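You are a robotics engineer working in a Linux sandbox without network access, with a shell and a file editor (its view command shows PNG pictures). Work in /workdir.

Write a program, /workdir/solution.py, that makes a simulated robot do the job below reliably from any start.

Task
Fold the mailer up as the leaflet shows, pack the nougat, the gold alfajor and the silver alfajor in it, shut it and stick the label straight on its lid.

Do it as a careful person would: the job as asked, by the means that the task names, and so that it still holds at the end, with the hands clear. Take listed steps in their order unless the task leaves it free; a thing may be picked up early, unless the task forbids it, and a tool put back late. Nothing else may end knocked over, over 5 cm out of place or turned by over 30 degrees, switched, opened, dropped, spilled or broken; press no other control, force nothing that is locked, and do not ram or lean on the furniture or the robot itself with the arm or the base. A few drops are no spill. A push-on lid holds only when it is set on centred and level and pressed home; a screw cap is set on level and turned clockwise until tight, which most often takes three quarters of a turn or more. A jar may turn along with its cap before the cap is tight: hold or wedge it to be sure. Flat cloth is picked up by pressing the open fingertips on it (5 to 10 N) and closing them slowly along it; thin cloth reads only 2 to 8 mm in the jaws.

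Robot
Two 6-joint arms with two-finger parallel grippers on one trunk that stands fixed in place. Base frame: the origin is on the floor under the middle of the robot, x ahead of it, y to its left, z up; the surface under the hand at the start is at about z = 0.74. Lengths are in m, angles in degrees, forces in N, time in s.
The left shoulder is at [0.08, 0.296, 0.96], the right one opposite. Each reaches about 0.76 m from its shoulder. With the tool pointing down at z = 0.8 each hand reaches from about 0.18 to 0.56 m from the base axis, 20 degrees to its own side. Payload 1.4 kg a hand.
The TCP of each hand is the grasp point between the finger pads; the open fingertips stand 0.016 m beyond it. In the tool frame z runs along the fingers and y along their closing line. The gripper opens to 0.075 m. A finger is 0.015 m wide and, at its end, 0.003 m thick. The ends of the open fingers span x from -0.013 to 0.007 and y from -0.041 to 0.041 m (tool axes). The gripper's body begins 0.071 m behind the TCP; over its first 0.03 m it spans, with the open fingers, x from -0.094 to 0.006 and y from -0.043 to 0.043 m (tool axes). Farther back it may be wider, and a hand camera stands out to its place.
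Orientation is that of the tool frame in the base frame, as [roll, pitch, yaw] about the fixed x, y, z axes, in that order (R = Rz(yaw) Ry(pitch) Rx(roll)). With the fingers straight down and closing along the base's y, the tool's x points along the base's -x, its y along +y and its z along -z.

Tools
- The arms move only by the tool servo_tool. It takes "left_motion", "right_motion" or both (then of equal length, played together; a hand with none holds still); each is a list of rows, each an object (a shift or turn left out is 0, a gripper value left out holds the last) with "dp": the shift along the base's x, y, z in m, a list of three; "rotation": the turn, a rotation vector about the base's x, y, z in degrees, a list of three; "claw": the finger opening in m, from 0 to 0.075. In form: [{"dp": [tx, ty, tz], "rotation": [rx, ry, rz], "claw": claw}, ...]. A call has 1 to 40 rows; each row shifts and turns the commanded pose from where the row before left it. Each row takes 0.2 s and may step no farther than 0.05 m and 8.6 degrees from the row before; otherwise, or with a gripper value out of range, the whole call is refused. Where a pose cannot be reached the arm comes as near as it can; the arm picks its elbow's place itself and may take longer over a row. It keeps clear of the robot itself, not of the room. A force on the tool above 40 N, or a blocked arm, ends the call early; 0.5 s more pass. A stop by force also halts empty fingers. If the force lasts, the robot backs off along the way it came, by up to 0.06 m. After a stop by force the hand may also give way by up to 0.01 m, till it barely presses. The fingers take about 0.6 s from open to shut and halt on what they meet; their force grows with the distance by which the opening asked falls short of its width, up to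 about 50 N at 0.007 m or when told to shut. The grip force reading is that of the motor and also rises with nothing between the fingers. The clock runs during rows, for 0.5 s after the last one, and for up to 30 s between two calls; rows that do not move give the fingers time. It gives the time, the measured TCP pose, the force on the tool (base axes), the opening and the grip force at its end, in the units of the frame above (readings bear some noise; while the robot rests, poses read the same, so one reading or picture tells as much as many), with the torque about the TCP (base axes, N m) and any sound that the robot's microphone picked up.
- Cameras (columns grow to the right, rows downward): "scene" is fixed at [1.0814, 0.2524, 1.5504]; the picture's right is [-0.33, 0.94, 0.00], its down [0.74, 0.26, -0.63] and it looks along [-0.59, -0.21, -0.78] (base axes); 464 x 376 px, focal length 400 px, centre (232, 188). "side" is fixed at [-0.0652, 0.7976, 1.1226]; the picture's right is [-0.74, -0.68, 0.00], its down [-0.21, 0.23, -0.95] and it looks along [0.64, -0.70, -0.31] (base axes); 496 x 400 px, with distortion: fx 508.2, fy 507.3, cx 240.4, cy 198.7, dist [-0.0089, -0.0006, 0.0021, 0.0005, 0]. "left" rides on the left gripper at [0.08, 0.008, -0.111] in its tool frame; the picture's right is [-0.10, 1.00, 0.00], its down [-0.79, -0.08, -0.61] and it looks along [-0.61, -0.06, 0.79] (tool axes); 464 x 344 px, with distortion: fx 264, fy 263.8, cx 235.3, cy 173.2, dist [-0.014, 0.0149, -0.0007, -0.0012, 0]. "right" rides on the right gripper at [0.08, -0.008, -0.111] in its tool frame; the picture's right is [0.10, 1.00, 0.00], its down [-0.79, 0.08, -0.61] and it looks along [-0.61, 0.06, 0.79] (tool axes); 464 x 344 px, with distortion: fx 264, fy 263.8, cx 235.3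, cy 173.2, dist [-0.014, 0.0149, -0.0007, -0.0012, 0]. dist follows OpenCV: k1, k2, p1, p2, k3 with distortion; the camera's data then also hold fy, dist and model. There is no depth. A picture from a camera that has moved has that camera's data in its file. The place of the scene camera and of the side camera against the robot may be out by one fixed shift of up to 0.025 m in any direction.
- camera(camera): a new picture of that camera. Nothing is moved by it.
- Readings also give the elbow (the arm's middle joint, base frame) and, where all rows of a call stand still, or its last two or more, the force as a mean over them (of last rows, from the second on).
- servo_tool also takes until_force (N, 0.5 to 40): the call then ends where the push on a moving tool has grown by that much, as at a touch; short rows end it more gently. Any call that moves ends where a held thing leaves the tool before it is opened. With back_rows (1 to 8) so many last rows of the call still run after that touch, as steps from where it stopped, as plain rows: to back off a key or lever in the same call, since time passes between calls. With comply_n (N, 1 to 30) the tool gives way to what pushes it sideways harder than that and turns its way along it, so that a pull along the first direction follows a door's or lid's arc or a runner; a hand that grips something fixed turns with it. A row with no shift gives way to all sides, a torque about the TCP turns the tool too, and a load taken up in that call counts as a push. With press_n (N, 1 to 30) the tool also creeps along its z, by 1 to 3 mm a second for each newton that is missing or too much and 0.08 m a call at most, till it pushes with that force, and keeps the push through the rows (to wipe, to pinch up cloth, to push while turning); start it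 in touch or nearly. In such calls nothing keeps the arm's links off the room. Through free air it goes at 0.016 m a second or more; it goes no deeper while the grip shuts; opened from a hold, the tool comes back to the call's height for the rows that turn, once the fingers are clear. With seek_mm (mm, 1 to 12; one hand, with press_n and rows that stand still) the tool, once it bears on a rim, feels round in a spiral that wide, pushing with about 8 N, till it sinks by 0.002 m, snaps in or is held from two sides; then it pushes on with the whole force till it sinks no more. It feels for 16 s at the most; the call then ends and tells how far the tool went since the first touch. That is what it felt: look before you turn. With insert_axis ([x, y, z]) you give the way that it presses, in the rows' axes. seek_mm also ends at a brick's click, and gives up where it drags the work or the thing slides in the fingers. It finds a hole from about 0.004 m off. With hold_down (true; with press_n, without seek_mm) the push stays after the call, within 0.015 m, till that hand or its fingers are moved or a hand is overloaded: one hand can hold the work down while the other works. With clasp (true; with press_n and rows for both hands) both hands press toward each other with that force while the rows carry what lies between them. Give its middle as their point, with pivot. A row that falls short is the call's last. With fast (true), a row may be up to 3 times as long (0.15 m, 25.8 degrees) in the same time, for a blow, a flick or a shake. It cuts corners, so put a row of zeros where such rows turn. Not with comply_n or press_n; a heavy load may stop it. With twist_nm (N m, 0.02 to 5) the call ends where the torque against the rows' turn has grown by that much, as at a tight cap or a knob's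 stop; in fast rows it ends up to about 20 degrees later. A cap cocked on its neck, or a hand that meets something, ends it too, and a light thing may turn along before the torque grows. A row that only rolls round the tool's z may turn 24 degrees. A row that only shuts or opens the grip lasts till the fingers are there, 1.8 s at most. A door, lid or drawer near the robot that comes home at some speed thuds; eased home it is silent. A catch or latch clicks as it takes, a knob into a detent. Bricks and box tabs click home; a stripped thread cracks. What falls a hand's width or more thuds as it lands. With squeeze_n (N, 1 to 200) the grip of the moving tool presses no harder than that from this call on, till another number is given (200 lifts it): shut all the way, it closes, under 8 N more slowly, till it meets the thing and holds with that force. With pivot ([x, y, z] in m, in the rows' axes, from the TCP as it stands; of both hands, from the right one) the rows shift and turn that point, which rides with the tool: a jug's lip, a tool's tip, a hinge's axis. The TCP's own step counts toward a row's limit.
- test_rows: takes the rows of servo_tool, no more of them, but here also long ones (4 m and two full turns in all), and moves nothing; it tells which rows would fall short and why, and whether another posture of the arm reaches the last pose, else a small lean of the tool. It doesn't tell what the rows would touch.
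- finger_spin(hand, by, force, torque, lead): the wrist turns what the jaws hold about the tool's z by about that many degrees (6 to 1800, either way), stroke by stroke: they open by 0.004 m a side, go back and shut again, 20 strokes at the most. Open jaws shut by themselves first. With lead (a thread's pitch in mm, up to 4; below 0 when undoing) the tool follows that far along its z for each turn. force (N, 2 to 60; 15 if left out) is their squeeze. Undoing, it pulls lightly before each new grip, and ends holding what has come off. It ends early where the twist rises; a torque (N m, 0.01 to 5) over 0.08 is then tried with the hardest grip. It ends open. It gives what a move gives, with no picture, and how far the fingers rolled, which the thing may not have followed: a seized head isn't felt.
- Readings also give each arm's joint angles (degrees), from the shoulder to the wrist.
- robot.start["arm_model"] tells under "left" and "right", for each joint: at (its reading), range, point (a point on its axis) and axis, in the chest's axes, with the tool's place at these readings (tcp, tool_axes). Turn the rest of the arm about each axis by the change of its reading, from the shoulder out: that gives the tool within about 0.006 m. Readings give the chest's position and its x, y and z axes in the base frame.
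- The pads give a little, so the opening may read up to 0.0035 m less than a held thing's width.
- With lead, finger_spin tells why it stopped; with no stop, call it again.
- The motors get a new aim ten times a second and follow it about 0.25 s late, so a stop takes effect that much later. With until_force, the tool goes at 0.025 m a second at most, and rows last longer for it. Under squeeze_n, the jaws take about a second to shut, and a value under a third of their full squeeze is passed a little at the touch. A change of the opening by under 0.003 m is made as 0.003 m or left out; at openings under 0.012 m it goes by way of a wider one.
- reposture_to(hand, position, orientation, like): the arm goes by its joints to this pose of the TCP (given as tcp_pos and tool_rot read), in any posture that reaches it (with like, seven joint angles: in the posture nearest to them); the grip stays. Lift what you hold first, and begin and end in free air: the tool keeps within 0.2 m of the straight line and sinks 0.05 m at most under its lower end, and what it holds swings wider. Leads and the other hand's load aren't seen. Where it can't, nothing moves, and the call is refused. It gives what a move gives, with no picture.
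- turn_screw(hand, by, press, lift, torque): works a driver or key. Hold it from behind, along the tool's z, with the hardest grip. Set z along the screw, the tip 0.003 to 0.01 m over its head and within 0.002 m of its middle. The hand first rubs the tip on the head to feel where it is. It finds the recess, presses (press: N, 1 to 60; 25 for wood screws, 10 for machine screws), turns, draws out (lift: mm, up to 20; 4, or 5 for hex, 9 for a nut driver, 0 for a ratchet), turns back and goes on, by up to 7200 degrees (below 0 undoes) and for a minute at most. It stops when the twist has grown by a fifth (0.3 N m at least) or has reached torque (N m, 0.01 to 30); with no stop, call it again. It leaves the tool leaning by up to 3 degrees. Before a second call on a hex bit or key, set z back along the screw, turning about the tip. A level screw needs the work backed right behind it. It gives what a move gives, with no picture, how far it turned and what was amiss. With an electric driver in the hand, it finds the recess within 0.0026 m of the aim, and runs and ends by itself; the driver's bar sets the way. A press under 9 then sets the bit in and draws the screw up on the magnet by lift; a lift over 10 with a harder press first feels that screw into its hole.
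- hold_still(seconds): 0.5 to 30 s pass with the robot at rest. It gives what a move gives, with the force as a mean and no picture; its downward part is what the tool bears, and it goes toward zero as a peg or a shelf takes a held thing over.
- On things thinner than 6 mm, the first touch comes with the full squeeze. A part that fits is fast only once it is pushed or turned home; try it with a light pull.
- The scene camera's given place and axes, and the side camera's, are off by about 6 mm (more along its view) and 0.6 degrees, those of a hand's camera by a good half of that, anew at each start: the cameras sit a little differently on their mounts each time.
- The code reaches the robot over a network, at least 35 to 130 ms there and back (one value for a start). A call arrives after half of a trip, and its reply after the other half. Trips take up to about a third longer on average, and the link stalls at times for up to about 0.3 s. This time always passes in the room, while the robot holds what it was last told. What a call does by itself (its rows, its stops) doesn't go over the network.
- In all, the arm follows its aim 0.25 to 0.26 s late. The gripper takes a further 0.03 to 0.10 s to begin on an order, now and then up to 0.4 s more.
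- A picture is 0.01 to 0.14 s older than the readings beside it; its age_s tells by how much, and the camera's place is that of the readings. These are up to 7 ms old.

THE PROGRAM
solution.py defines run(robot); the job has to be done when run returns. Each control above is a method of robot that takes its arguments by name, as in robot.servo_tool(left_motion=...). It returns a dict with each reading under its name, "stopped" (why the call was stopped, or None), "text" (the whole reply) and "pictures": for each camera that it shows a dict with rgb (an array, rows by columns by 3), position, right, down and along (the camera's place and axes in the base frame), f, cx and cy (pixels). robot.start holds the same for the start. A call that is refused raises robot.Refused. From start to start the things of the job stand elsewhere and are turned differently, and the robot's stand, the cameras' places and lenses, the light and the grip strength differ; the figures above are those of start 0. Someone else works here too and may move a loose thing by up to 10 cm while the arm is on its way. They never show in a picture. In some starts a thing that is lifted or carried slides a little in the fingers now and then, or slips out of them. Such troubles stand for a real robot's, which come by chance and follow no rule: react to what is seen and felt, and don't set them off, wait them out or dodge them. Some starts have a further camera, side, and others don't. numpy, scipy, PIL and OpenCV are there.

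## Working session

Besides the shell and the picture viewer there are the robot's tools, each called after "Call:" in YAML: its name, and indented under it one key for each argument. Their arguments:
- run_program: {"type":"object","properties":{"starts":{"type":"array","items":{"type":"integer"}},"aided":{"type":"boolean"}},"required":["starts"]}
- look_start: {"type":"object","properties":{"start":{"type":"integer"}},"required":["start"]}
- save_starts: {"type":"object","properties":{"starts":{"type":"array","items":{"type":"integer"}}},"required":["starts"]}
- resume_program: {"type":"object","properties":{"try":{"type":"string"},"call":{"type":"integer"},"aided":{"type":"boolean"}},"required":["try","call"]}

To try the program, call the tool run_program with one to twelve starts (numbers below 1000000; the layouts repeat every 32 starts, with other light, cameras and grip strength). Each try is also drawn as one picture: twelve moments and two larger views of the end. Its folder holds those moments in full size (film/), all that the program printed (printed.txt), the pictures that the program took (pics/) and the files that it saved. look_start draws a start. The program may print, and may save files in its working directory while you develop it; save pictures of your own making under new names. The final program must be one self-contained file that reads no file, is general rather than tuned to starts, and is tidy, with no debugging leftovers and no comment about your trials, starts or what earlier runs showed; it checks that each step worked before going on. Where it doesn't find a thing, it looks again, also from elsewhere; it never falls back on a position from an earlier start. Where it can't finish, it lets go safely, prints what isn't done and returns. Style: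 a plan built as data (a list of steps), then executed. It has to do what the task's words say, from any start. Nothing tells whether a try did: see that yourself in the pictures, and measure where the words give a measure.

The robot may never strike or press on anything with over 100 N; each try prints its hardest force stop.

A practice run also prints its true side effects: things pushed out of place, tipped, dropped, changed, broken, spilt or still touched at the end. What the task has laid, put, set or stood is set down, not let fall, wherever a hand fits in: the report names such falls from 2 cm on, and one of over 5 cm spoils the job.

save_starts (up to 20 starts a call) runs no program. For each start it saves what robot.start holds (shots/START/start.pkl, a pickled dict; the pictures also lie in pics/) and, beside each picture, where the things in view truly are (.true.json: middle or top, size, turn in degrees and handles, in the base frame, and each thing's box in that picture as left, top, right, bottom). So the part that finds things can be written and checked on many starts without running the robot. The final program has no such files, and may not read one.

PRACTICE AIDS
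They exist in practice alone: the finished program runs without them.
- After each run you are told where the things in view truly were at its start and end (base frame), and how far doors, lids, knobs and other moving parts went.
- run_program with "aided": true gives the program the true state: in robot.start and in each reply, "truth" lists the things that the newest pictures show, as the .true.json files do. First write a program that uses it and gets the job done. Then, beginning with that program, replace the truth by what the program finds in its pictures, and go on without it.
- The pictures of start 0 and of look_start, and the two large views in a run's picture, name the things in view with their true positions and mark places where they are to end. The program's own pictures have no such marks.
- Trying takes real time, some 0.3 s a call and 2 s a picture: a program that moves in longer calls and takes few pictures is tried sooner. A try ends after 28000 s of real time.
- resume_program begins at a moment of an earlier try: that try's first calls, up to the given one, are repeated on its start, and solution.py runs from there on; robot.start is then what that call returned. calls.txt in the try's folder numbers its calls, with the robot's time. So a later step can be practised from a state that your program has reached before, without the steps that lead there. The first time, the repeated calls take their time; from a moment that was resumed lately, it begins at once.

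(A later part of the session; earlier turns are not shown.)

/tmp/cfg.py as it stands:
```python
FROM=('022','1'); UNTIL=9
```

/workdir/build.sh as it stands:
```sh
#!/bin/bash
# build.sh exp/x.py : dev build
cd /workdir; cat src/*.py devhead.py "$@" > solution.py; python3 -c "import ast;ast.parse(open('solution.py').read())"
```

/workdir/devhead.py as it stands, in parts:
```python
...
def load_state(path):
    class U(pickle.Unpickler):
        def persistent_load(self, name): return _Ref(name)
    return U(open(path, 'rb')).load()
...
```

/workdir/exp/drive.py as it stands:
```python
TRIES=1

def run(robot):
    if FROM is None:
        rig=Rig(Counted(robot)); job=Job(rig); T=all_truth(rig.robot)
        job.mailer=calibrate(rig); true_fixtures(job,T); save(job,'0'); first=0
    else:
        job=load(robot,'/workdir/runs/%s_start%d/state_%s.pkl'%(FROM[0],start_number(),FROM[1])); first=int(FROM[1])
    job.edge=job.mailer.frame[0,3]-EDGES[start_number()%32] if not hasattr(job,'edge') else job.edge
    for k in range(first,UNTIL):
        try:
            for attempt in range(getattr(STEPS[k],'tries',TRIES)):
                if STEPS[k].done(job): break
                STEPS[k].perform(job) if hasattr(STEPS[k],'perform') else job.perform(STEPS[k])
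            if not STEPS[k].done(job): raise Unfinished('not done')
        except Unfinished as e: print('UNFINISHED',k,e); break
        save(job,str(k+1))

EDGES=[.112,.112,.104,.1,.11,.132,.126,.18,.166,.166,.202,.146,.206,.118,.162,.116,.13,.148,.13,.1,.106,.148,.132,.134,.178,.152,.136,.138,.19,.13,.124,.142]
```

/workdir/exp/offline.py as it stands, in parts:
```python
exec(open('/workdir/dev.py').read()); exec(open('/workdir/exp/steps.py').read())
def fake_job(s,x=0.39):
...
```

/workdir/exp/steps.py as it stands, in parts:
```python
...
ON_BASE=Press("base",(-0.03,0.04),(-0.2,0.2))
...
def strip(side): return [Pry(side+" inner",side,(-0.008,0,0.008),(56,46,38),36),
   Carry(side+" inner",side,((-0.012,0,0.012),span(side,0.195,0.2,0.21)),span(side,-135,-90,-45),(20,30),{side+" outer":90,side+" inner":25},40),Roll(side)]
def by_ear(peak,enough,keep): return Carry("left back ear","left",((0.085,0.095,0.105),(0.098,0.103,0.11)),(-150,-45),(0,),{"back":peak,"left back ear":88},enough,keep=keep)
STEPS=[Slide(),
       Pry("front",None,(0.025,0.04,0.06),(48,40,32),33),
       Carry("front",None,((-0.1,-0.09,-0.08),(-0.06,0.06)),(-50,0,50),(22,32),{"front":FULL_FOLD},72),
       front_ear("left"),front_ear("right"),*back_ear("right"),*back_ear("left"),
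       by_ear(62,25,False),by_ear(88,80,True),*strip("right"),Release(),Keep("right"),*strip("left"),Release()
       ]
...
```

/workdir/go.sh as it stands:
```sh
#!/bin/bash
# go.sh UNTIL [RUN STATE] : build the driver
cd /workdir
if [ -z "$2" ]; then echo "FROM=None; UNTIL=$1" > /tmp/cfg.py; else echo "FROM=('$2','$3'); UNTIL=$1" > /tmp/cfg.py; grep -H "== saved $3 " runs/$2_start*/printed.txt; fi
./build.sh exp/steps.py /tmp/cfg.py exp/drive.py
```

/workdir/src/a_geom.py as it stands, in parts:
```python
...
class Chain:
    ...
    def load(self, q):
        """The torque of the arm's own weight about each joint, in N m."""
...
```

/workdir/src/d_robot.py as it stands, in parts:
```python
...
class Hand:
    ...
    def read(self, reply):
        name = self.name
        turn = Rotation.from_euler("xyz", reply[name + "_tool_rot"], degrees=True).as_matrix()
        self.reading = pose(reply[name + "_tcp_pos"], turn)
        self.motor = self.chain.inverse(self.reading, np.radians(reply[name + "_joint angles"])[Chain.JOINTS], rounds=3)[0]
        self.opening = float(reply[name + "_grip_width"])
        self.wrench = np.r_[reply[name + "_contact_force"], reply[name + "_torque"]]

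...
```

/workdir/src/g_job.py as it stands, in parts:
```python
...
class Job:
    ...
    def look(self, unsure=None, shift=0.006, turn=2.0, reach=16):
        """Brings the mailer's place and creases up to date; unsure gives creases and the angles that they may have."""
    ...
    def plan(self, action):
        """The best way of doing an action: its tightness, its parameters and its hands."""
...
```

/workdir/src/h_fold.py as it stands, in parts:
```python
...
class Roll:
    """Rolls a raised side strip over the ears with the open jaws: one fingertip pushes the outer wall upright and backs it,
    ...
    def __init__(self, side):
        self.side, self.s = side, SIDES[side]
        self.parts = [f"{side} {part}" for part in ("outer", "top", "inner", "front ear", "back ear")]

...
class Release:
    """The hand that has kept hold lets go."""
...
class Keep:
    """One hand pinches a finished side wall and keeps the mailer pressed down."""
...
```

```bash
cd /workdir; cat dev.py; cat mont.py; ls start0/pics pics v | head -60; ls runs/031_start14 runs/031_start14/film; cat shots/14/pics/*scene.true.json | head -c 5000
```

```text
import pickle,json,glob,os,sys,time
for f in sorted(glob.glob('/workdir/src/*.py')): exec(compile(open(f).read(),f,'exec'))
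exec(open('/workdir/devhead.py').read())
def truth_of(s):
    T={}
    for f in glob.glob(f'/workdir/shots/{s}/pics/*.true.json'):
        for t in json.load(open(f))['things']: T.setdefault(t['name'],t)
    return T
def start_of(s): return pickle.load(open(f'/workdir/shots/{s}/start.pkl','rb'))
def true_frame(m): return pose([*m['centre'][:2],0.7415],rot(EZ,m['yaw']+90))
def overlay(view,mailer,scale=2,flip=False):
    img=cv2.resize(view.rgb.astype('u1'),None,fx=scale,fy=scale,interpolation=cv2.INTER_CUBIC)
    hid=cv2.resize(view.hidden,None,fx=scale,fy=scale); cs,_=cv2.findContours(hid,cv2.RETR_LIST,cv2.CHAIN_APPROX_NONE); cv2.drawContours(img,cs,-1,(90,90,255),1)
    if mailer is not None:
        poses=mailer.poses(); P=np.einsum("nij,nj->ni",poses[EDGE_OWNER,:3,:3],EDGE_POINT)+poses[EDGE_OWNER,:3,3]
        f,r=cast(poses,view.pose[:3,3],P); uv,z=view.project(P); vis=(r>1-0.005/np.maximum(z,.01))&(z>0.02)
        for u in uv[vis]: cv2.circle(img,tuple(np.round((u+.5)*scale-.5).astype(int)),0,(255,255,0),-1)
        o,pts,px,n,w=outline_in(view,poses)
        if len(px):
            off,found,seen=find_rims(view,px,n,3)
            for u,f in zip(px,found&(abs(off)<1.5)): cv2.circle(img,tuple(np.round((u+.5)*scale-.5).astype(int)),1,(0,255,0) if f else (255,0,0),-1)
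    return np.ascontiguousarray(img[::-1,::-1]) if flip else img
def tile(imgs,path,cols=2,labels=None):
    h=max(i.shape[0] for i in imgs); w=max(i.shape[1] for i in imgs); W=np.zeros((h*((len(imgs)+cols-1)//cols),w*cols,3),'u1')
    for k,i in enumerate(imgs):
        W[h*(k//cols):h*(k//cols)+i.shape[0],w*(k%cols):w*(k%cols)+i.shape[1]]=i
        if labels: cv2.putText(W,str(labels[k]),(w*(k%cols)+3,h*(k//cols)+14),0,0.5,(255,255,0))
    cv2.imwrite(path,W[...,::-1])
import sys
from PIL import Image, ImageDraw
# mont.py out cols scale files...
out,cols,s=sys.argv[1],int(sys.argv[2]),float(sys.argv[3]); fs=sys.argv[4:]
ims=[Image.open(f).convert('RGB') for f in fs]
ims=[i.rotate(180) if f.endswith(('_left.png','_right.png')) else i for i,f in zip(ims,fs)]
w=int(max(i.width for i in ims)*s); h=int(max(i.height for i in ims)*s)
W=Image.new('RGB',(w*cols,h*((len(ims)+cols-1)//cols)))
for k,i in enumerate(ims):
    j=i.resize((int(i.width*s),int(i.height*s)),Image.BICUBIC); ImageDraw.Draw(j).text((3,3),fs[k].split('/')[-1],fill=(255,255,0))
    W.paste(j,(w*(k%cols),h*(k//cols)))
W.save(out)
pics:

start0/pics:
000_left.json
000_left.png
000_right.json
000_right.png
000_scene.json
000_scene.png
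000_side.json
000_side.png

v:
a.png
b.png
c.png
cal.png
d.png
g.png
m0.png
m1.png
rect.npy
runs/031_start14:
calls.txt
film
film.png
pics
printed.txt
solution.py
state_2.pkl
state_3.pkl
state_4.pkl
state_5.pkl

runs/031_start14/film:
00_75s.png
01_100s.png
02_125s.png
03_160s.png
04_195s.png
05_239s.png
06_284s.png
07_328s.png
08_357s.png
09_374s.png
10_400s.png
11_422s.png
{"time_s": 0.0, "things": [{"name": "mailer", "centre": [0.456, 0.097, 0.741], "size": [0.166, 0.108, 0.003], "yaw": -85.0, "tilt": 0, "foot_top_z": [0.74, 0.743], "box": [193, 209, 262, 270]}, {"name": "nougat", "centre": [0.643, 0.29, 0.748], "size": [0.085, 0.04, 0.016], "yaw": -30.0, "tilt": 0, "foot_top_z": [0.74, 0.756], "box": [99, 250, 131, 286]}, {"name": "mailer inside", "top": [0.46, 0.097, 0.743], "size": [0.122, 0.081], "yaw": -85.0}, {"name": "gold alfajor", "centre": [0.465, -0.243, 0.749], "size": [0.055, 0.055, 0.018], "yaw": -52.0, "tilt": 0, "foot_top_z": [0.74, 0.758]}, {"name": "silver alfajor", "centre": [0.514, -0.333, 0.749], "size": [0.055, 0.055, 0.018], "yaw": 104.0, "tilt": 0, "foot_top_z": [0.74, 0.758]}, {"name": "label", "centre": [0.549, -0.16, 0.815], "size": [0.055, 0.085, 0.0], "yaw": -93.0, "tilt": 0, "foot_top_z": [0.814, 0.816], "box": [220, 133, 250, 150]}, {"name": "mailer front wall", "centre": [0.366, 0.089, 0.741], "moves": "turns", "axis": [-0.09, 1.0, 0.0], "pivot": [0.402, 0.092, 0.741], "now": -0.0, "shut_open": [90.0, 0.0], "box": [238, 220, 290, 278]}, {"name": "mailer left front ear", "centre": [0.358, 0.193, 0.741], "handles": [[0.36, 0.211, 0.741]], "moves": "turns", "axis": [1.0, 0.09, 0.0], "pivot": [0.358, 0.168, 0.741], "now": -0.0, "shut_open": [90.0, 0.0], "box": [232, 269, 268, 293]}, {"name": "mailer right inner wall", "centre": [0.473, -0.102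, 0.741], "handles": [[0.475, -0.13, 0.741]], "moves": "turns", "axis": [-1.0, -0.09, 0.0], "pivot": [0.47, -0.066, 0.741], "now": 0.0, "shut_open": [90.0, 0.0], "box": [239, 173, 259, 184]}, {"name": "mailer left outer wall", "centre": [0.445, 0.216, 0.741], "moves": "turns", "axis": [1.0, 0.09, 0.0], "pivot": [0.448, 0.18, 0.741], "now": -0.0, "shut_open": [90.0, 0.0], "box": [179, 257, 237, 296]}, {"name": "mailer right front ear", "centre": [0.376, -0.015, 0.741], "handles": [[0.381, -0.032, 0.741]], "moves": "turns", "axis": [-1.0, -0.09, 0.0], "pivot": [0.372, 0.009, 0.741], "now": -0.0, "shut_open": [90.0, 0.0], "box": [262, 211, 291, 227]}, {"name": "mailer right wall top", "centre": [0.469, -0.063, 0.741], "moves": "turns", "axis": [-1.0, -0.09, 0.0], "pivot": [0.469, -0.059, 0.741], "now": 0.0, "shut_open": [90.0, 0.0]}, {"name": "mailer left wall top", "centre": [0.442, 0.256, 0.741], "moves": "turns", "axis": [1.0, 0.09, 0.0], "pivot": [0.442, 0.252, 0.741], "now": 0.0, "shut_open": [90.0, 0.0], "box": [180, 281, 224, 297]}, {"name": "mailer right outer wall", "centre": [0.466, -0.023, 0.741], "moves": "turns", "axis": [-1.0, -0.09, 0.0], "pivot": [0.463, 0.014, 0.741], "now": -0.0, "shut_open": [90.0, 0.0], "box": [220, 190, 266, 219]}, {"name": "mailer left inner wall", "centre": [0.439, 0.295, 0.741], "handles": [[0.436, 0.323, 0.741]], "moves": "turns", "axis": [1.0, 0.09, 0.0], "pivot": [0.442, 0.259, 0.741], "now": 0.0, "shut_open": [90.0, 0.0], "box": [166, 283, 223, 324]}, {"name": "label feeder", "centre": [0.59, -0.163, 0.777], "size": [0.12, 0.118, 0.075], "yaw": -93.0, "tilt": 0, "foot_top_z": [0.74, 0.815], "box": [196, 122, 250, 177]}]}
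```

View /workdir/start0/pics/000_scene.png

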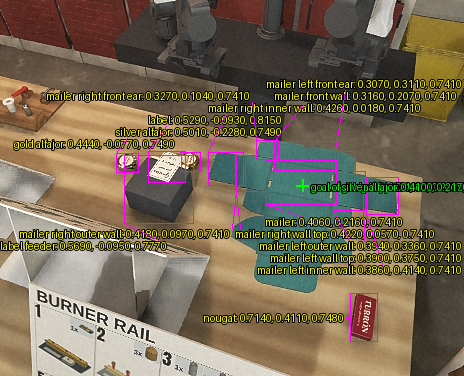

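```bash
cd /workdir; grep "== saved" runs/031_start14/printed.txt; python3 - <<'E'
import re
s=open('src/h_fold.py').read()
s=s.replace('self.parts = [f"{side} {part}" for part in ("outer", "top", "inner", "front ear", "back ear")]','self.parts = tuple(f"{side} {part}" for part in ("outer", "top", "inner", "front ear", "back ear"))')
open('src/h_fold.py','w').write(s)
s=open('exp/steps.py').read()
s=s.replace(',40),Roll(side)]',',40,ON_BASE)]')
s=s.replace('''by_ear(62,25,False),by_ear(88,80,True),*strip("right"),Release(),Keep("right"),*strip("left"),Release()''','''*strip("right"),*strip("left"),by_ear(62,25,False),by_ear(88,80,True),Roll("right"),Release(),Keep("right"),Roll("left"),Release()''')
open('exp/steps.py','w').write(s)
E
python3 exp/offline.py 9:20 14 2>&1 | cut -c1-260
```

```text
== saved 2 call 79 sim 130 real 67
== saved 3 call 99 sim 195 real 176
== saved 4 call 125 sim 257 real 276
== saved 5 call 155 sim 315 real 363
start 14 [0.39  0.097] 5
PLAN Pry right inner ['right', -1, 38] cost 0.53 worst 0.34 3 side=-0.104 along=0.00132 pitch=12.7 end pitch=5.66 tilt=1.4 call 0
PLAN Pry right inner ['right', -1, 38] cost 1.38 worst 0.57 3 side=1 along=0.0062 pitch=11.3 end pitch=9.52 tilt=0.655 call 0
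PLAN Pry right inner ['right', -1, 38] cost 1.53 worst 0.58 3 side=-0.137 along=0.0078 pitch=11.2 end pitch=9.93 tilt=0.542 call 0
PLAN Carry right inner ['right', 1, 20] cost 2.09 worst 0.25 1 u=-0.000577 v=-0.204 aim=64.2 hold u=-0.03 hold v=0.191 hold heading=30.4 hold pitch=10.6 hold roll=-0.704 call 0
PLAN Pry left inner ['left', 1, 46] cost 0.90 worst 0.42 2 side=0.126 along=-0.00387 pitch=0.709 end pitch=-15.5 tilt=1.4 call 0
PLAN Pry left inner ['left', 1, 38] cost 0.62 worst 0.37 3 side=0.254 along=-0.0041 pitch=2.02 end pitch=-16.1 tilt=0.406 call 0
PLAN Pry left inner ['left', 1, 38] cost 1.32 worst 0.65 3 side=1 along=0.00493 pitch=3.48 end pitch=6.47 tilt=0.557 call 0
PLAN Carry left inner ['left', -1, 20] cost 2.00 worst 0.25 2 u=-0.00114 v=0.206 aim=-87.9 hold u=-0.0136 hold v=-0.2 hold heading=-24.5 hold pitch=15.8 hold roll=6.33 call 0
PLAN Carry left back ear ['left', -1, 0] cost 8.21 worst 1.15 2 u=0.105 v=0.11 aim=-97.4 call 0
  key ease ['left'] [(0.0, 0), (0.0, 0), (1.15, 47)] ['l:left inner']
  key ease ['left'] [(0.0, 0), (0.0, 0), (1.15, 47)] ['l:left inner']
  key leave ['left'] [(0.0, 0), (0.0, 0), (1.15, 47)] ['l:left inner']
PLAN Carry left back ear ['left', -1, 0] cost 2.72 worst 0.65 2 u=0.105 v=0.105 aim=-130 call 0
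PLAN Roll  ['right'] cost 1.60 worst 0.55 1 u=0.00793 pitch=45 roll=42.8 call 0
PLAN Keep  ['right'] cost 1.05 worst 0.75 1 u=-0.00597 pitch=29.8 call 0
  key hold ['right'] [(0.0, 0), (0.0, 0), (0.75, 14)] ['r:right inner']
PLAN Roll  ['left'] cost 2.93 worst 0.76 1 u=-0.000416 pitch=45 roll=42.8 call 0
  key roll ['left'] [(0.0, 0), (0.0, 0), (0.29, 41), (0.76, 36)] []
```

```bash
cd /workdir; ./go.sh 9 031 4
```

```text
runs/031_start14/printed.txt:== saved 4 call 125 sim 257 real 276
```

Call:
resume_program:
  try: "031_start14"
  call: 125
  aided: true

```text
start 14: the program ran to its end; ended at 642 s after 197 calls; force stops 0; side effects: none; picture: runs/033_start14/film.png
truly, at the start (base frame, m): mailer middle [0.456, 0.097, 0.741], turned -85.0 degrees; nougat middle [0.643, 0.29, 0.748], turned -30.0 degrees; mailer inside top [0.46, 0.097, 0.743], turned -85.0 degrees; gold alfajor middle [0.465, -0.243, 0.749], turned -52.0 degrees; silver alfajor middle [0.514, -0.333, 0.749], turned 104.0 degrees; label middle [0.549, -0.16, 0.815], turned -93.0 degrees; mailer front wall middle [0.366, 0.089, 0.741], turned to -0.0 degrees (shut 90.0, open 0.0); mailer left front ear middle [0.358, 0.193, 0.741], turned to -0.0 degrees (shut 90.0, open 0.0); mailer right inner wall middle [0.473, -0.102, 0.741], turned to 0.0 degrees (shut 90.0, open 0.0); mailer left outer wall middle [0.445, 0.216, 0.741], turned to -0.0 degrees (shut 90.0, open 0.0); mailer right front ear middle [0.376, -0.015, 0.741], turned to -0.0 degrees (shut 90.0, open 0.0); mailer right wall top middle [0.469, -0.063, 0.741], turned to 0.0 degrees (shut 90.0, open 0.0); mailer left wall top middle [0.442, 0.256, 0.741], turned to 0.0 degrees (shut 90.0, open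 0.0); mailer right outer wall middle [0.466, -0.023, 0.741], turned to -0.0 degrees (shut 90.0, open 0.0); mailer left inner wall middle [0.439, 0.295, 0.741], turned to 0.0 degrees (shut 90.0, open 0.0); label feeder middle [0.59, -0.163, 0.777], turned -93.0 degrees
truly, at the end (base frame, m): mailer middle [0.408, 0.121, 0.742], turned -83.0 degrees; nougat middle [0.643, 0.29, 0.748], turned -30.0 degrees; mailer inside top [0.412, 0.121, 0.743], turned -83.0 degrees; gold alfajor middle [0.465, -0.243, 0.749], turned -52.0 degrees; silver alfajor middle [0.514, -0.333, 0.749], turned 104.0 degrees; label middle [0.549, -0.16, 0.815], turned -93.0 degrees; mailer left back ear middle [0.487, 0.214, 0.765], turned to 82.2 degrees (shut 90.0, open 0.0); mailer left outer wall middle [0.394, 0.24, 0.742], turned to 0.0 degrees (shut 90.0, open 0.0); mailer back wall middle [0.498, 0.132, 0.742], turned to -0.3 degrees (shut 90.0, open 0.0); mailer left front ear middle [0.355, 0.199, 0.783], turned to 81.2 degrees (shut 90.0, open 0.0); mailer left wall top middle [0.389, 0.279, 0.742], turned to 0.3 degrees (shut 90.0, open 0.0); mailer left lid wing middle [0.574, 0.24, 0.742], turned to 0.4 degrees (shut 90.0, open 0.0); mailer left inner wall middle [0.385, 0.318, 0.742], turned to 0.3 degrees (shut 90.0, open 0.0); mailer lid middle [0.587, 0.142, 0.742], turned to 0.3 degrees (shut 90.0, open 0.0); mailer front wall middle [0.343, 0.113, 0.775], turned to 70.3 degrees (shut 90.0, open 0.0); mailer right back ear middle [0.507, 0.048, 0.765], turned to 81.2 degrees (shut 90.0, open 0.0)
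truly, parts that move: mailer front wall turns from 90 (shut) to 0 (open) degrees: -0 at the start, -0 to 137.6 on the way, 70.3 at the end; mailer left front ear turns from 90 (shut) to 0 (open) degrees: -0 at the start, -3.7 to 140.2 on the way, 81.2 at the end; mailer right inner wall turns from 90 (shut) to 0 (open) degrees: 0 at the start, 0 to 0.7 on the way, 0.1 at the end; mailer left outer wall turns from 90 (shut) to 0 (open) degrees: -0 at the start, -0.3 to 0.4 on the way, 0 at the end; mailer right front ear turns from 90 (shut) to 0 (open) degrees: -0 at the start, -3.7 to 141.1 on the way, 81.8 at the end; mailer right wall top turns from 90 (shut) to 0 (open) degrees: 0 at the start, -0.2 to 1 on the way, 0 at the end; mailer left wall top turns from 90 (shut) to 0 (open) degrees: 0 at the start, 0 to 0.4 on the way, 0.3 at the end; mailer right outer wall turns from 90 (shut) to 0 (open) degrees: -0 at the start, -1.2 to 0.2 on the way, 0 at the end
-2 1 2] F[ 0.9 -0.1 -12.5] f70 Lbe56 Lfe81 Rbe81 M[0.407, 0.114, 0.742] 7
  opening 0.0409
  leave   l off[-2 -1 -1] F[ 0.  0.2 -0.4] f70 Lbe28 Lfe81 Rbe81 M[0.407, 0.114, 0.742] 7
  look [(273, 284), (118, 143), (240, 250)] err 0.7 0.2 0.4 f 72/70 Lfe 82/81 Lbe 31/28 Rfe 79/? Rbe 84/81
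PLAN Pry left back ear ['left', 1, 56] cost 0.39 worst 0.35 1 side=-0.694 along=0.092 pitch=1.99 end pitch=19.9 tilt=0.822 call 288
  look [(247, 262), (124, 159), (241, 250)] err 0.6 -0.3 0.4 f 72/70 Lfe 82/81 Lbe 30/28 Rfe 79/? Rbe 84/81
  near    l off[-1 -1 -1] F[0. 0.2 0.3] f70 Lbe28 Lfe81 Rbe81 M[0.407, 0.114, 0.742] 7
  press   l off[-1 1 -1] F[ 0.8  1.5 -11.6] f70 Lbe28 Lfe81 Rbe81 M[0.407, 0.114, 0.742] 7
  opening 0.0422 0.05115819490492454
   [298 servo_tool] stopped in row 15 (left hand): the held thing left the tool; the commanded pose is now the measured one
cut short stopped in row 15 (left hand): the held thing left the tool; the commanded pose is now the measured one []
  roll    l off[0 0 1] F[-0.1 -0.7 -0.7] f70 Lbe105 Lfe81 Rbe81 M[0.406, 0.118, 0.742] 7
  opening 0.0281
  leave   l off[-1 1 -1] F[ 0.1 -0.2 0.1] f70 Lbe55 Lfe81 Rbe81 M[0.407, 0.118, 0.742] 7
  look [(254, 305), (82, 98), (240, 248)] err 0.1 0.0 -0.2 f 71/70 Lfe 82/81 Lbe 55/55 Rfe 79/? Rbe 84/81
== saved 8 call 304 sim 606 real 711
PLAN Carry left back ear ['left', -1, 22] cost 1.36 worst 0.28 2 u=0.093 v=0.102 aim=-72.5 call 304
  look [(259, 284), (125, 145), (238, 248)] err 0.2 -1.0 0.1 f 71/70 Lfe 82/81 Lbe 58/55 Rfe 79/? Rbe 82/81
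  around  l off[-2 2 0] F[ 0.1 -0.2 -1. ] f70 Lbe55 Lfe81 Rbe81 M[0.407, 0.118, 0.742] 7
  shut    l off[1 2 2] F[-0.1 -0.4 -1.3] f70 Lbe80 Lfe81 Rbe81 M[0.409, 0.121, 0.742] 7
  opening 0.0023
  fold    l off[0 2 1] F[ 0.3 -0.2 -6.7] f70 Lbe80 Lfe81 Rbe81 M[0.409, 0.121, 0.742] 7
  fold    l off[1 1 1] F[ 0.1 -0.4 -6.3] f70 Lbe101 Lfe81 Rbe81 M[0.409, 0.121, 0.742] 7
  fold    l off[1 0 1] F[ 0.1 -0.3 -6.8] f70 Lbe121 Lfe81 Rbe81 M[0.409, 0.121, 0.742] 7
  fold    l off[ 2 -1 2] F[ 0.2 -0.2 -7. ] f70 Lbe141 Lfe81 Rbe81 M[0.409, 0.121, 0.742] 7
  dwell   l off[ 2 -1 2] F[ 0.1 -0.2 -7.1] f70 Lbe141 Lfe81 Rbe81 M[0.409, 0.121, 0.742] 7
  ease    l off[0 2 3] F[ 0.7 -0.6 -2.1] f70 Lbe82 Lfe81 lid0 Rbe81 M[0.408, 0.121, 0.742] 7
  leave   l off[-1 2 -1] F[ 0.2 -0.3 0. ] f70 Lbe82 Lfe81 Rbe81 M[0.408, 0.121, 0.742] 7
  look [(330, 348), (119, 164), (238, 248)] err 0.6 -0.9 -0.2 f 71/70 Lfe 82/81 Lbe 83/82 Rfe 79/? Rbe 82/81
== saved 9 call 322 sim 642 real 769
```

```bash
cd /workdir; cut -c1-200 runs/033_start14/printed.txt | head -100
```

```text
PLAN Carry right front ear ['left', 1, 0] cost 1.96 worst 0.25 1 u=-0.108 v=-0.11 aim=-17 hold u=-0.00188 hold v=-0.2 hold heading=30.2 hold pitch=20.9 hold roll=21.7 call 125
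   [126 servo_tool] left hand out of reach, approached as far as the arm can: row 30 (row 30: the arm would meet the other arm; short by 0.012 m and 2.0 degrees)
cut short None ['left hand out of reach, approached as far as the arm can: row 30 (row 30: the arm would meet the other arm; short by 0.012 m and 2.0 degrees)']
  look [(381, 444), (184, 203), (164, 260)] err 0.7 -0.8 0.6 f 83/82 Lfe 83/82
  around  l off[0 0 2] F[ 0.2 -0.1 -0.9] f69 Lfe82 Rbe1 Rfe-2 Rlidw1 M[0.405, 0.102, 0.742] 6
  shut    l off[-1 0 -1] F[-0.  0.1 0.2] f69 Lfe82 Rbe1 Rfe-2 Rlidw1 M[0.405, 0.102, 0.742] 6
  opening 0.0
  fold    l off[-1 0 0] F[ 0.2 -0.1 0. ] f69 Lfe82 Rbe1 Rfe-2 Rlidw1 M[0.405, 0.102, 0.742] 6
  fold    l off[-1 0 0] F[ 0.2 -0.2 -0.6] f69 Lfe82 Rbe1 Rfe-2 Rlidw1 M[0.405, 0.102, 0.742] 6
  fold    l off[-2 0 -1] F[ 0.1 -0.1 -0.4] f69 Lfe82 Rbe1 Rfe-2 Rlidw1 M[0.405, 0.102, 0.742] 6
  fold    l off[-1 0 0] F[ 0.2 -0.2 -0.3] f69 Lfe82 Rbe1 Rfe-2 Rlidw1 M[0.405, 0.102, 0.742] 6
  fold    l off[ 0 -1 1] F[ 0. -0.2 -0.8] f69 Lfe82 Rbe1 Rfe-2 Rlidw1 M[0.405, 0.102, 0.742] 6
  fold    l off[ 0 -1 1] F[-0.1 -0.1 -0.7] f69 Lfe82 Rbe1 Rfe-2 Rlidw1 M[0.405, 0.102, 0.742] 6
  fold    l off[-1 0 0] F[ 0. -0.1 -0. ] f69 Lfe82 Rbe1 Rfe-2 M[0.405, 0.102, 0.742] 6
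  fold    l off[-1 -1 1] F[ 0.4 0.1 -0.6] f69 Lfe82 Rbe1 Rfe-2 M[0.405, 0.102, 0.742] 6
  dwell   l off[-1 -1 1] F[ 0.3 0.1 -0.2] f69 Lfe82 Rbe1 Rfe-2 M[0.405, 0.102, 0.742] 6
  ease    l off[-2 1 0] F[ 0.5 -0.3 -0.6] f69 Lfe82 Rbe1 Rfe-2 Rlidw1 M[0.405, 0.102, 0.742] 6
  leave   l off[-1 1 -1] F[ 0. -0.3 0.1] f69 Lfe82 Rbe1 Rfe-1 Rlidw1 M[0.405, 0.102, 0.742] 6
  look [(370, 405), (168, 267), (141, 185)] err 0.4 0.3 -0.5 f 71/69 Lfe 83/82 Rfe -1/-1
PLAN Carry right front ear ['left', 1, 0] cost 1.86 worst 0.25 1 u=-0.106 v=-0.108 aim=-10.7 hold u=-0.00124 hold v=-0.2 hold heading=22.4 hold pitch=17.4 hold roll=16.5 call 152
  look [(376, 392), (101, 129), (121, 163)] err 0.3 0.1 -0.6 f 71/69 Lfe 83/82
  around  l off[0 0 0] F[ 0. -0.3 -0.8] f69 Lfe82 Rbe1 Rfe-1 Rlidw1 M[0.405, 0.102, 0.742] 7
  shut    l off[1 0 0] F[-0.2 -0.1 -0.3] f70 Lfe82 Rbe1 Rfe-1 Rlidw1 M[0.405, 0.102, 0.742] 7
  opening 0.002
  fold    l off[1 0 0] F[-0.2 -0.2 -0.2] f70 Lfe82 Rbe1 Rfe-1 Rlidw1 M[0.405, 0.102, 0.742] 7
  fold    l off[0 0 1] F[-0.1 -0.2 -0.9] f70 Lfe82 Rbe1 Rfe18 Rlidw1 Ro-1 M[0.405, 0.102, 0.742] 7
  fold    l off[0 0 1] F[ 0. -0.2 -1.3] f70 Lfe82 Rbe1 Rfe39 Rlidw1 M[0.405, 0.102, 0.742] 7
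  fold    l off[ 1 -1 1] F[-0.1 -0. -0.8] f70 Lfe82 Rbe1 Rfe59 Rlidw1 Ro-1 M[0.405, 0.102, 0.742] 7
  fold    l off[ 1 -1 1] F[ 0. -0.1 -0.9] f70 Lfe82 Rbe1 Rfe79 Ri0 Rlidw1 Ro-1 M[0.405, 0.102, 0.742] 7
  fold    l off[ 1 -1 1] F[ 0. -0. -1.2] f70 Lfe82 Rbe1 Rfe100 Ri1 Rlidw1 Ro-1 Rt0 M[0.405, 0.102, 0.743] 7
  fold    l off[ 1 -2 1] F[ 0. -0.2 -1.1] f70 Lfe82 Rbe1 Rfe120 Ri0 Ro-1 M[0.405, 0.102, 0.743] 7
  fold    l off[ 1 -2 0] F[-0.3 0.2 -0.2] f70 Lfe82 Rbe1 Rfe141 M[0.405, 0.102, 0.742] 7
  dwell   l off[ 1 -1 0] F[-0.4 0.4 -0.1] f70 Lfe82 Rbe1 Rfe141 Ri0 M[0.405, 0.102, 0.742] 7
  ease    l off[ 0 -1 1] F[ 0.2 0. -0.6] f70 Lfe82 Rbe1 Rfe82 Ri1 Rlidw1 Ro-1 M[0.405, 0.102, 0.743] 7
  leave   l off[-1 1 1] F[ 0.5 -0.5 -1.1] f70 Lfe82 Rbe1 Rfe82 Ri0 Rlidw1 Ro-1 M[0.405, 0.102, 0.742] 7
  look [(363, 387), (186, 267), (134, 180)] err 0.8 -0.4 -0.2 f 70/70 Lfe 83/82 Rfe 79/82
== saved 5 call 178 sim 373 real 356
PLAN Pry right back ear ['left', -1, 56] cost 0.55 worst 0.27 1 side=-0.112 along=0.075 pitch=11.1 end pitch=0.889 tilt=0.417 call 178
  look [(351, 373), (109, 136), (150, 167)] err 1.1 -3.3 -0.3 f 71/70 Lfe 83/? Rfe 79/82
  near    l off[-6 5 0] F[ 1.1 -0.9 -0.2] f70 Rfe82 Rlidw1 M[0.405, 0.101, 0.742] 7
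  press   l off[ 0 -4 1] F[ 0.7 -1.3 -12.2] f70 Rfe82 Rlidw1 M[0.406, 0.1, 0.742] 7
  opening 0.0383 0.0578
  look [(352, 376), (117, 141), (151, 167)] err 0.8 -3.7 -0.2 f 72/70 Lfe 83/? Rfe 79/82
PLAN Pry right back ear ['left', -1, 56] cost 0.48 worst 0.24 1 side=-1 along=0.0756 pitch=11.3 end pitch=-2.43 tilt=0.4 call 192
  look [(356, 377), (114, 140), (153, 169)] err 0.2 -3.4 -0.3 f 72/70 Lfe 83/? Rfe 79/82
  near    l off[-3 1 -3] F[ 0.5 -0.4 1.1] f70 Rfe82 Rlidw1 M[0.405, 0.105, 0.742] 7
  press   l off[-2 -1 0] F[ 1.2 -1.3 -12. ] f70 Rfe82 Rlidw1 M[0.405, 0.105, 0.742] 7
  opening 0.0515 0.057798864902579336
  roll    l off[ 6 1 -5] F[ -1.1  0.9 -10.5] f70 Rfe82 Rlidw1 M[0.405, 0.104, 0.742] 7
  opening 0.037
  leave   l off[-2 1 -2] F[0.1 0. 0.5] f70 Rfe82 Rlidw1 M[0.404, 0.105, 0.742] 6
  look [(333, 349), (82, 103), (165, 181)] err -0.5 -2.3 0.3 f 71/70 Lfe 83/? Rfe 79/82
PLAN Pry right back ear ['left', -1, 56] cost 0.39 worst 0.19 1 side=0.3 along=0.076 pitch=10.5 end pitch=1.98 tilt=0.409 call 207
  look [(339, 368), (103, 131), (153, 166)] err 0.7 -3.8 0.5 f 72/70 Lfe 83/? Rfe 79/82
  near    l off[-5 3 -2] F[ 1.1 -1.2 1.6] f70 Rfe82 Rlidw1 M[0.404, 0.105, 0.742] 6
  press   l off[-3 0 0] F[ 1.4 -1.4 -12.1] f70 Rfe82 Rlidw1 M[0.404, 0.105, 0.742] 6
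  opening 0.0502 0.05779823312084512
  roll    l off[-3 2 -5] F[ 0.3 -0.3 -11.9] f70 Rbe3 Rfe82 Rlidw1 M[0.404, 0.105, 0.742] 7
  opening 0.038
  leave   l off[-2 1 -2] F[0.3 0.1 0.7] f70 Rbe3 Rfe82 Rlidw1 M[0.404, 0.106, 0.742] 7
  look [(341, 359), (83, 104), (164, 180)] err -0.2 -2.3 -0.6 f 71/70 Lfe 82/? Rfe 79/82 Rbe 3/3
PLAN Pry right back ear ['left', -1, 56] cost 0.37 worst 0.19 1 side=0.131 along=0.0761 pitch=10.5 end pitch=0.697 tilt=0.406 call 222
  look [(337, 373), (116, 141), (152, 167)] err 1.0 -4.1 -0.4 f 72/70 Lfe 82/? Rfe 79/82 Rbe 3/3
  near    l off[-7 5 0] F[ 1.3 -1.3 0.4] f70 Rfe82 Rlidw1 M[0.404, 0.106, 0.742] 7
  press   l off[-4 1 0] F[ 1.9 -1.7 -11.6] f70 Rbe4 Rfe82 Rlidw1 M[0.404, 0.104, 0.742] 7
  opening 0.0525 0.05771510251061481
  roll    l off[-1 0 -1] F[ 0.7 -0.5 -11.7] f70 Rbe60 Rfe82 Rlidw1 M[0.405, 0.105, 0.742] 7
  opening 0.0442
  leave   l off[-3 2 -1] F[ 0.2 -0.4 0.2] f70 Rbe32 Rfe82 Rlidw1 M[0.405, 0.104, 0.742] 7
  look [(338, 351), (97, 125), (183, 195)] err -0.3 -1.6 -0.2 f 71/70 Lfe 82/? Rfe 79/82 Rbe 32/32
PLAN Pry right back ear ['left', -1, 56] cost 0.10 worst 0.09 1 side=-0.205 along=0.0822 pitch=8.79 end pitch=1.16 tilt=0.676 call 238
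  look [(343, 358), (105, 137), (167, 184)] err 0.2 -2.5 -0.4 f 72/70 Lfe 82/? Rfe 79/82 Rbe 31/31
  near    l off[-2 0 2] F[-0.2 -0.1 -1.1] f70 Rbe28 Rfe82 Rlidw1 M[0.403, 0.108, 0.742] 7
  press   l off[-4 2 -1] F[ 0.9 -1.5 -11.9] f70 Rbe28 Rfe82 Rlidw1 M[0.403, 0.108, 0.742] 7
  opening 0.0459 0.05077369045253895
  roll    l off[-6 4 -1] F[ 1.6 -2.5 -13.1] f70 Rbe92 Rfe82 Rlidw1 M[0.403, 0.11, 0.742] 7
  opening 0.0376
  leave   l off[-3 1 -2] F[0. 0. 0.4] f70 Rbe52 Rfe82 Rlidw1 M[0.405, 0.108, 0.742] 8
  look [(328, 347), (87, 111), (146, 211)] err -0.5 -1.3 -0.7 f 71/70 Lfe 82/? Rfe 79/82 Rbe 49/52
== saved 6 call 254 sim 507 real 559
PLAN Carry right back ear ['left', 1, 32] cost 1.33 worst 0.25 5 u=0.0895 v=-0.103 aim=74.4 call 254
  look [(381, 405), (113, 139), (142, 206)] err 0.3 -1.2 -0.7 f 72/70 Lfe 82/? Rfe 79/82 Rbe 51/52
  around  l off[-5 1 -7] F[ 0.1 -0.2 1.8] f70 Rbe52 Rfe82 Rlidw1 M[0.405, 0.108, 0.742] 8
  shut    l off[-3 -2 -1] F[ 0.4 -0.  0.2] f70 Rbe82 Rfe82 Rlidw1 M[0.409, 0.108, 0.742] 7
  opening 0.002
  fold    l off[-4 -1 -3] F[ 0.3 0.1 -5.7] f70 Rbe82 Rfe82 Rlidw1 M[0.409, 0.109, 0.742] 7
  fold    l off[-6 0 -4] F[ 0.3 0.1 -4.8] f70 Rbe101 Rfe82 Rlidw1 M[0.408, 0.111, 0.742] 7
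  fold    l off[-6 1 -4] F[ 0.5 0.5 -4.7] f70 Rbe121 Rfe82 Rlidw1 M[0.407, 0.112, 0.742] 7
  fold    l off[-7 0 -4] F[ 0.9 0.2 -6. ] f70 Rbe141 Rfe82 Rlidw1 M[0.407, 0.114, 0.742] 7
  dwell   l off[-7 0 -4] F[ 1.  0.1 -6.5] f70 Rbe141 Rfe82 Rlidw1 M[0.407, 0.114, 0.742] 7
  ease    l off[-4 1 -2] F[ 0.3 -0.7 0.7] f70 lid0 Rbe81 Rfe82 Rlidw1 M[0.408, 0.112, 0.742] 7
  leave   l off[ 0 -1 2] F[ 0.5 -0.3 -0.1] f70 lid0 Rbe81 Rfe82 Rlidw1 M[0.408, 0.112, 0.742] 7
  look [(392, 410), (139, 162), (208, 222)] err -0.2 -1.2 0.2 f 72/70 Lfe 82/? Rfe 79/82 Rbe 85/81
== saved 7 call 272 sim 547 real 627
PLAN Pry left back ear ['left', 1, 56] cost 0.04 worst 0.03 1 side=-0.274 along=0.0856 pitch=2.12 end pitch=15.3 tilt=1.37 call 272
  look [(229, 242), (136, 161), (239, 253)] err -0.6 -0.5 0.5 f 72/70 Lfe 82/81 Rfe 79/? Rbe 84/81
  near    l off[ 0 -1 0] F[0.2 0. 0.3] f70 Lfe81 lid0 Rbe81 M[0.408, 0.112, 0.742] 7
  press   l off[-2 0 0] F[ 0.9  1.7 -12.6] f70 Lfe81 lid0 Rbe81 M[0.408, 0.112, 0.742] 7
  opening 0.0413 0.0578
  roll    l off[-2 1 2] F[ 0.9 -0.1 -12.5] f70 Lbe56 Lfe81 Rbe81 M[0.407, 0.114, 0.742] 7
```

View /workdir/runs/033_start14/film.png

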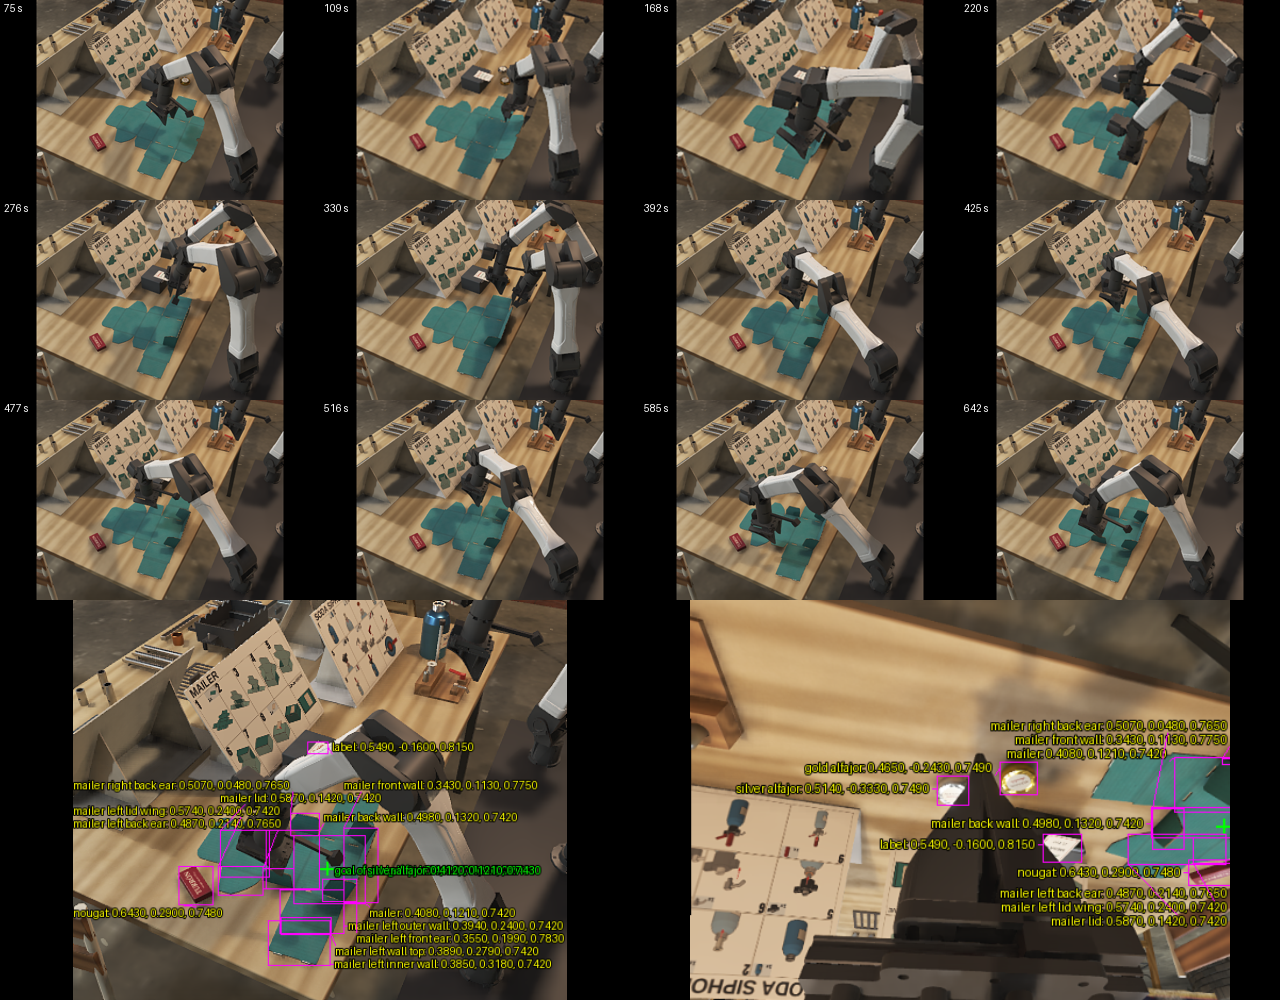

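```bash
cd /workdir; ls runs/033_start14/pics | wc -l; ls runs/033_start14/pics | head -12; sed -n 1,12p runs/033_start14/calls.txt | cut -c1-200; tail -30 runs/033_start14/calls.txt | cut -c1-160; nproc; free -g | head -2
```

```text
134
156_right.json
156_right.png
161_scene.json
161_scene.png
162_left.json
162_left.png
163_right.json
163_right.png
184_scene.json
184_scene.png
185_left.json
185_left.png
1 4.2 s servo_tool
2 6.2 s servo_tool
3 6.3 s camera
4 8.9 s servo_tool
5 9.0 s camera
6 12.8 s servo_tool
7 12.9 s camera
8 15.5 s servo_tool
9 15.6 s camera
10 18.2 s servo_tool
11 18.3 s camera
12 23.3 s servo_tool
293 587.7 s servo_tool
294 588.7 s servo_tool
295 589.7 s servo_tool
296 591.5 s servo_tool
297 597.0 s servo_tool
298 600.8 s servo_tool
299 602.2 s reposture_to
300 603.6 s servo_tool
301 606.4 s servo_tool
302 606.5 s camera
303 606.6 s camera
304 606.7 s camera
305 612.1 s servo_tool
306 612.2 s camera
307 612.3 s camera
308 612.4 s camera
309 614.8 s servo_tool
310 616.4 s servo_tool
311 617.6 s servo_tool
312 619.2 s servo_tool
313 621.4 s servo_tool
314 623.6 s servo_tool
315 626.5 s servo_tool
316 634.1 s hold_still
317 638.5 s servo_tool
318 639.9 s servo_tool
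319 641.9 s servo_tool
320 642.0 s camera
321 642.0 s camera
322 642.1 s camera
2
               total        used        free      shared  buff/cache   available
Mem:               3           0           3           0           0           3
```

```bash
cd /workdir; cat > /tmp/prof.py <<'E'
exec(open('/workdir/dev.py').read()); exec(open('/workdir/exp/steps.py').read())
import cProfile,pstats
d=load_state('runs/033_start14/state_7.pkl'); job=d['obj']; rig=job.rig
class R:
    n=0; fresh={}
    def camera(self,camera):
        f=sorted(glob.glob('runs/033_start14/pics/*_%s.png'%camera))[-5]
        j=json.load(open(f[:-3]+'json')); j['rgb']=cv2.imread(f)[...,::-1].copy(); return {'pictures':{camera:j}}
rig.robot=R()
t=time.time(); job.plan(STEPS[7]); print('plan',time.time()-t)
t=time.time(); 
try: job.look({'left back ear':range(0,100,10)}); print('look',time.time()-t)
except Exception as e: print(e)
E
python3 /tmp/prof.py 2>&1 | cut -c1-200; cat runs/033_start14/pics/$(ls runs/033_start14/pics | grep json | head -1) | head -c 600
```

```text
PLAN Pry left back ear ['left', 1, 56] cost 0.04 worst 0.03 1 side=0.725 along=0.0853 pitch=1.11 end pitch=15.4 tilt=1.4 call 0
plan 1.3911521434783936
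  look [(307, 415), (6, 156), (207, 220)]  f 72/? Lfe 82/? Lbe 31/? Rfe 79/? Rbe 85/?
look 0.6795840263366699
{"position": [0.3347, -0.1075, 0.8991], "right": [-0.6037, 0.7968, 0.0254], "down": [0.5683, 0.4077, 0.7148], "along": [0.5592, 0.4459, -0.699], "f": 264.0, "cx": 235.3, "cy": 173.2, "fy": 263.8, "dist": [-0.014, 0.0149, -0.0007, -0.0012, 0], "model": "radial", "age_s": 0.014}
```

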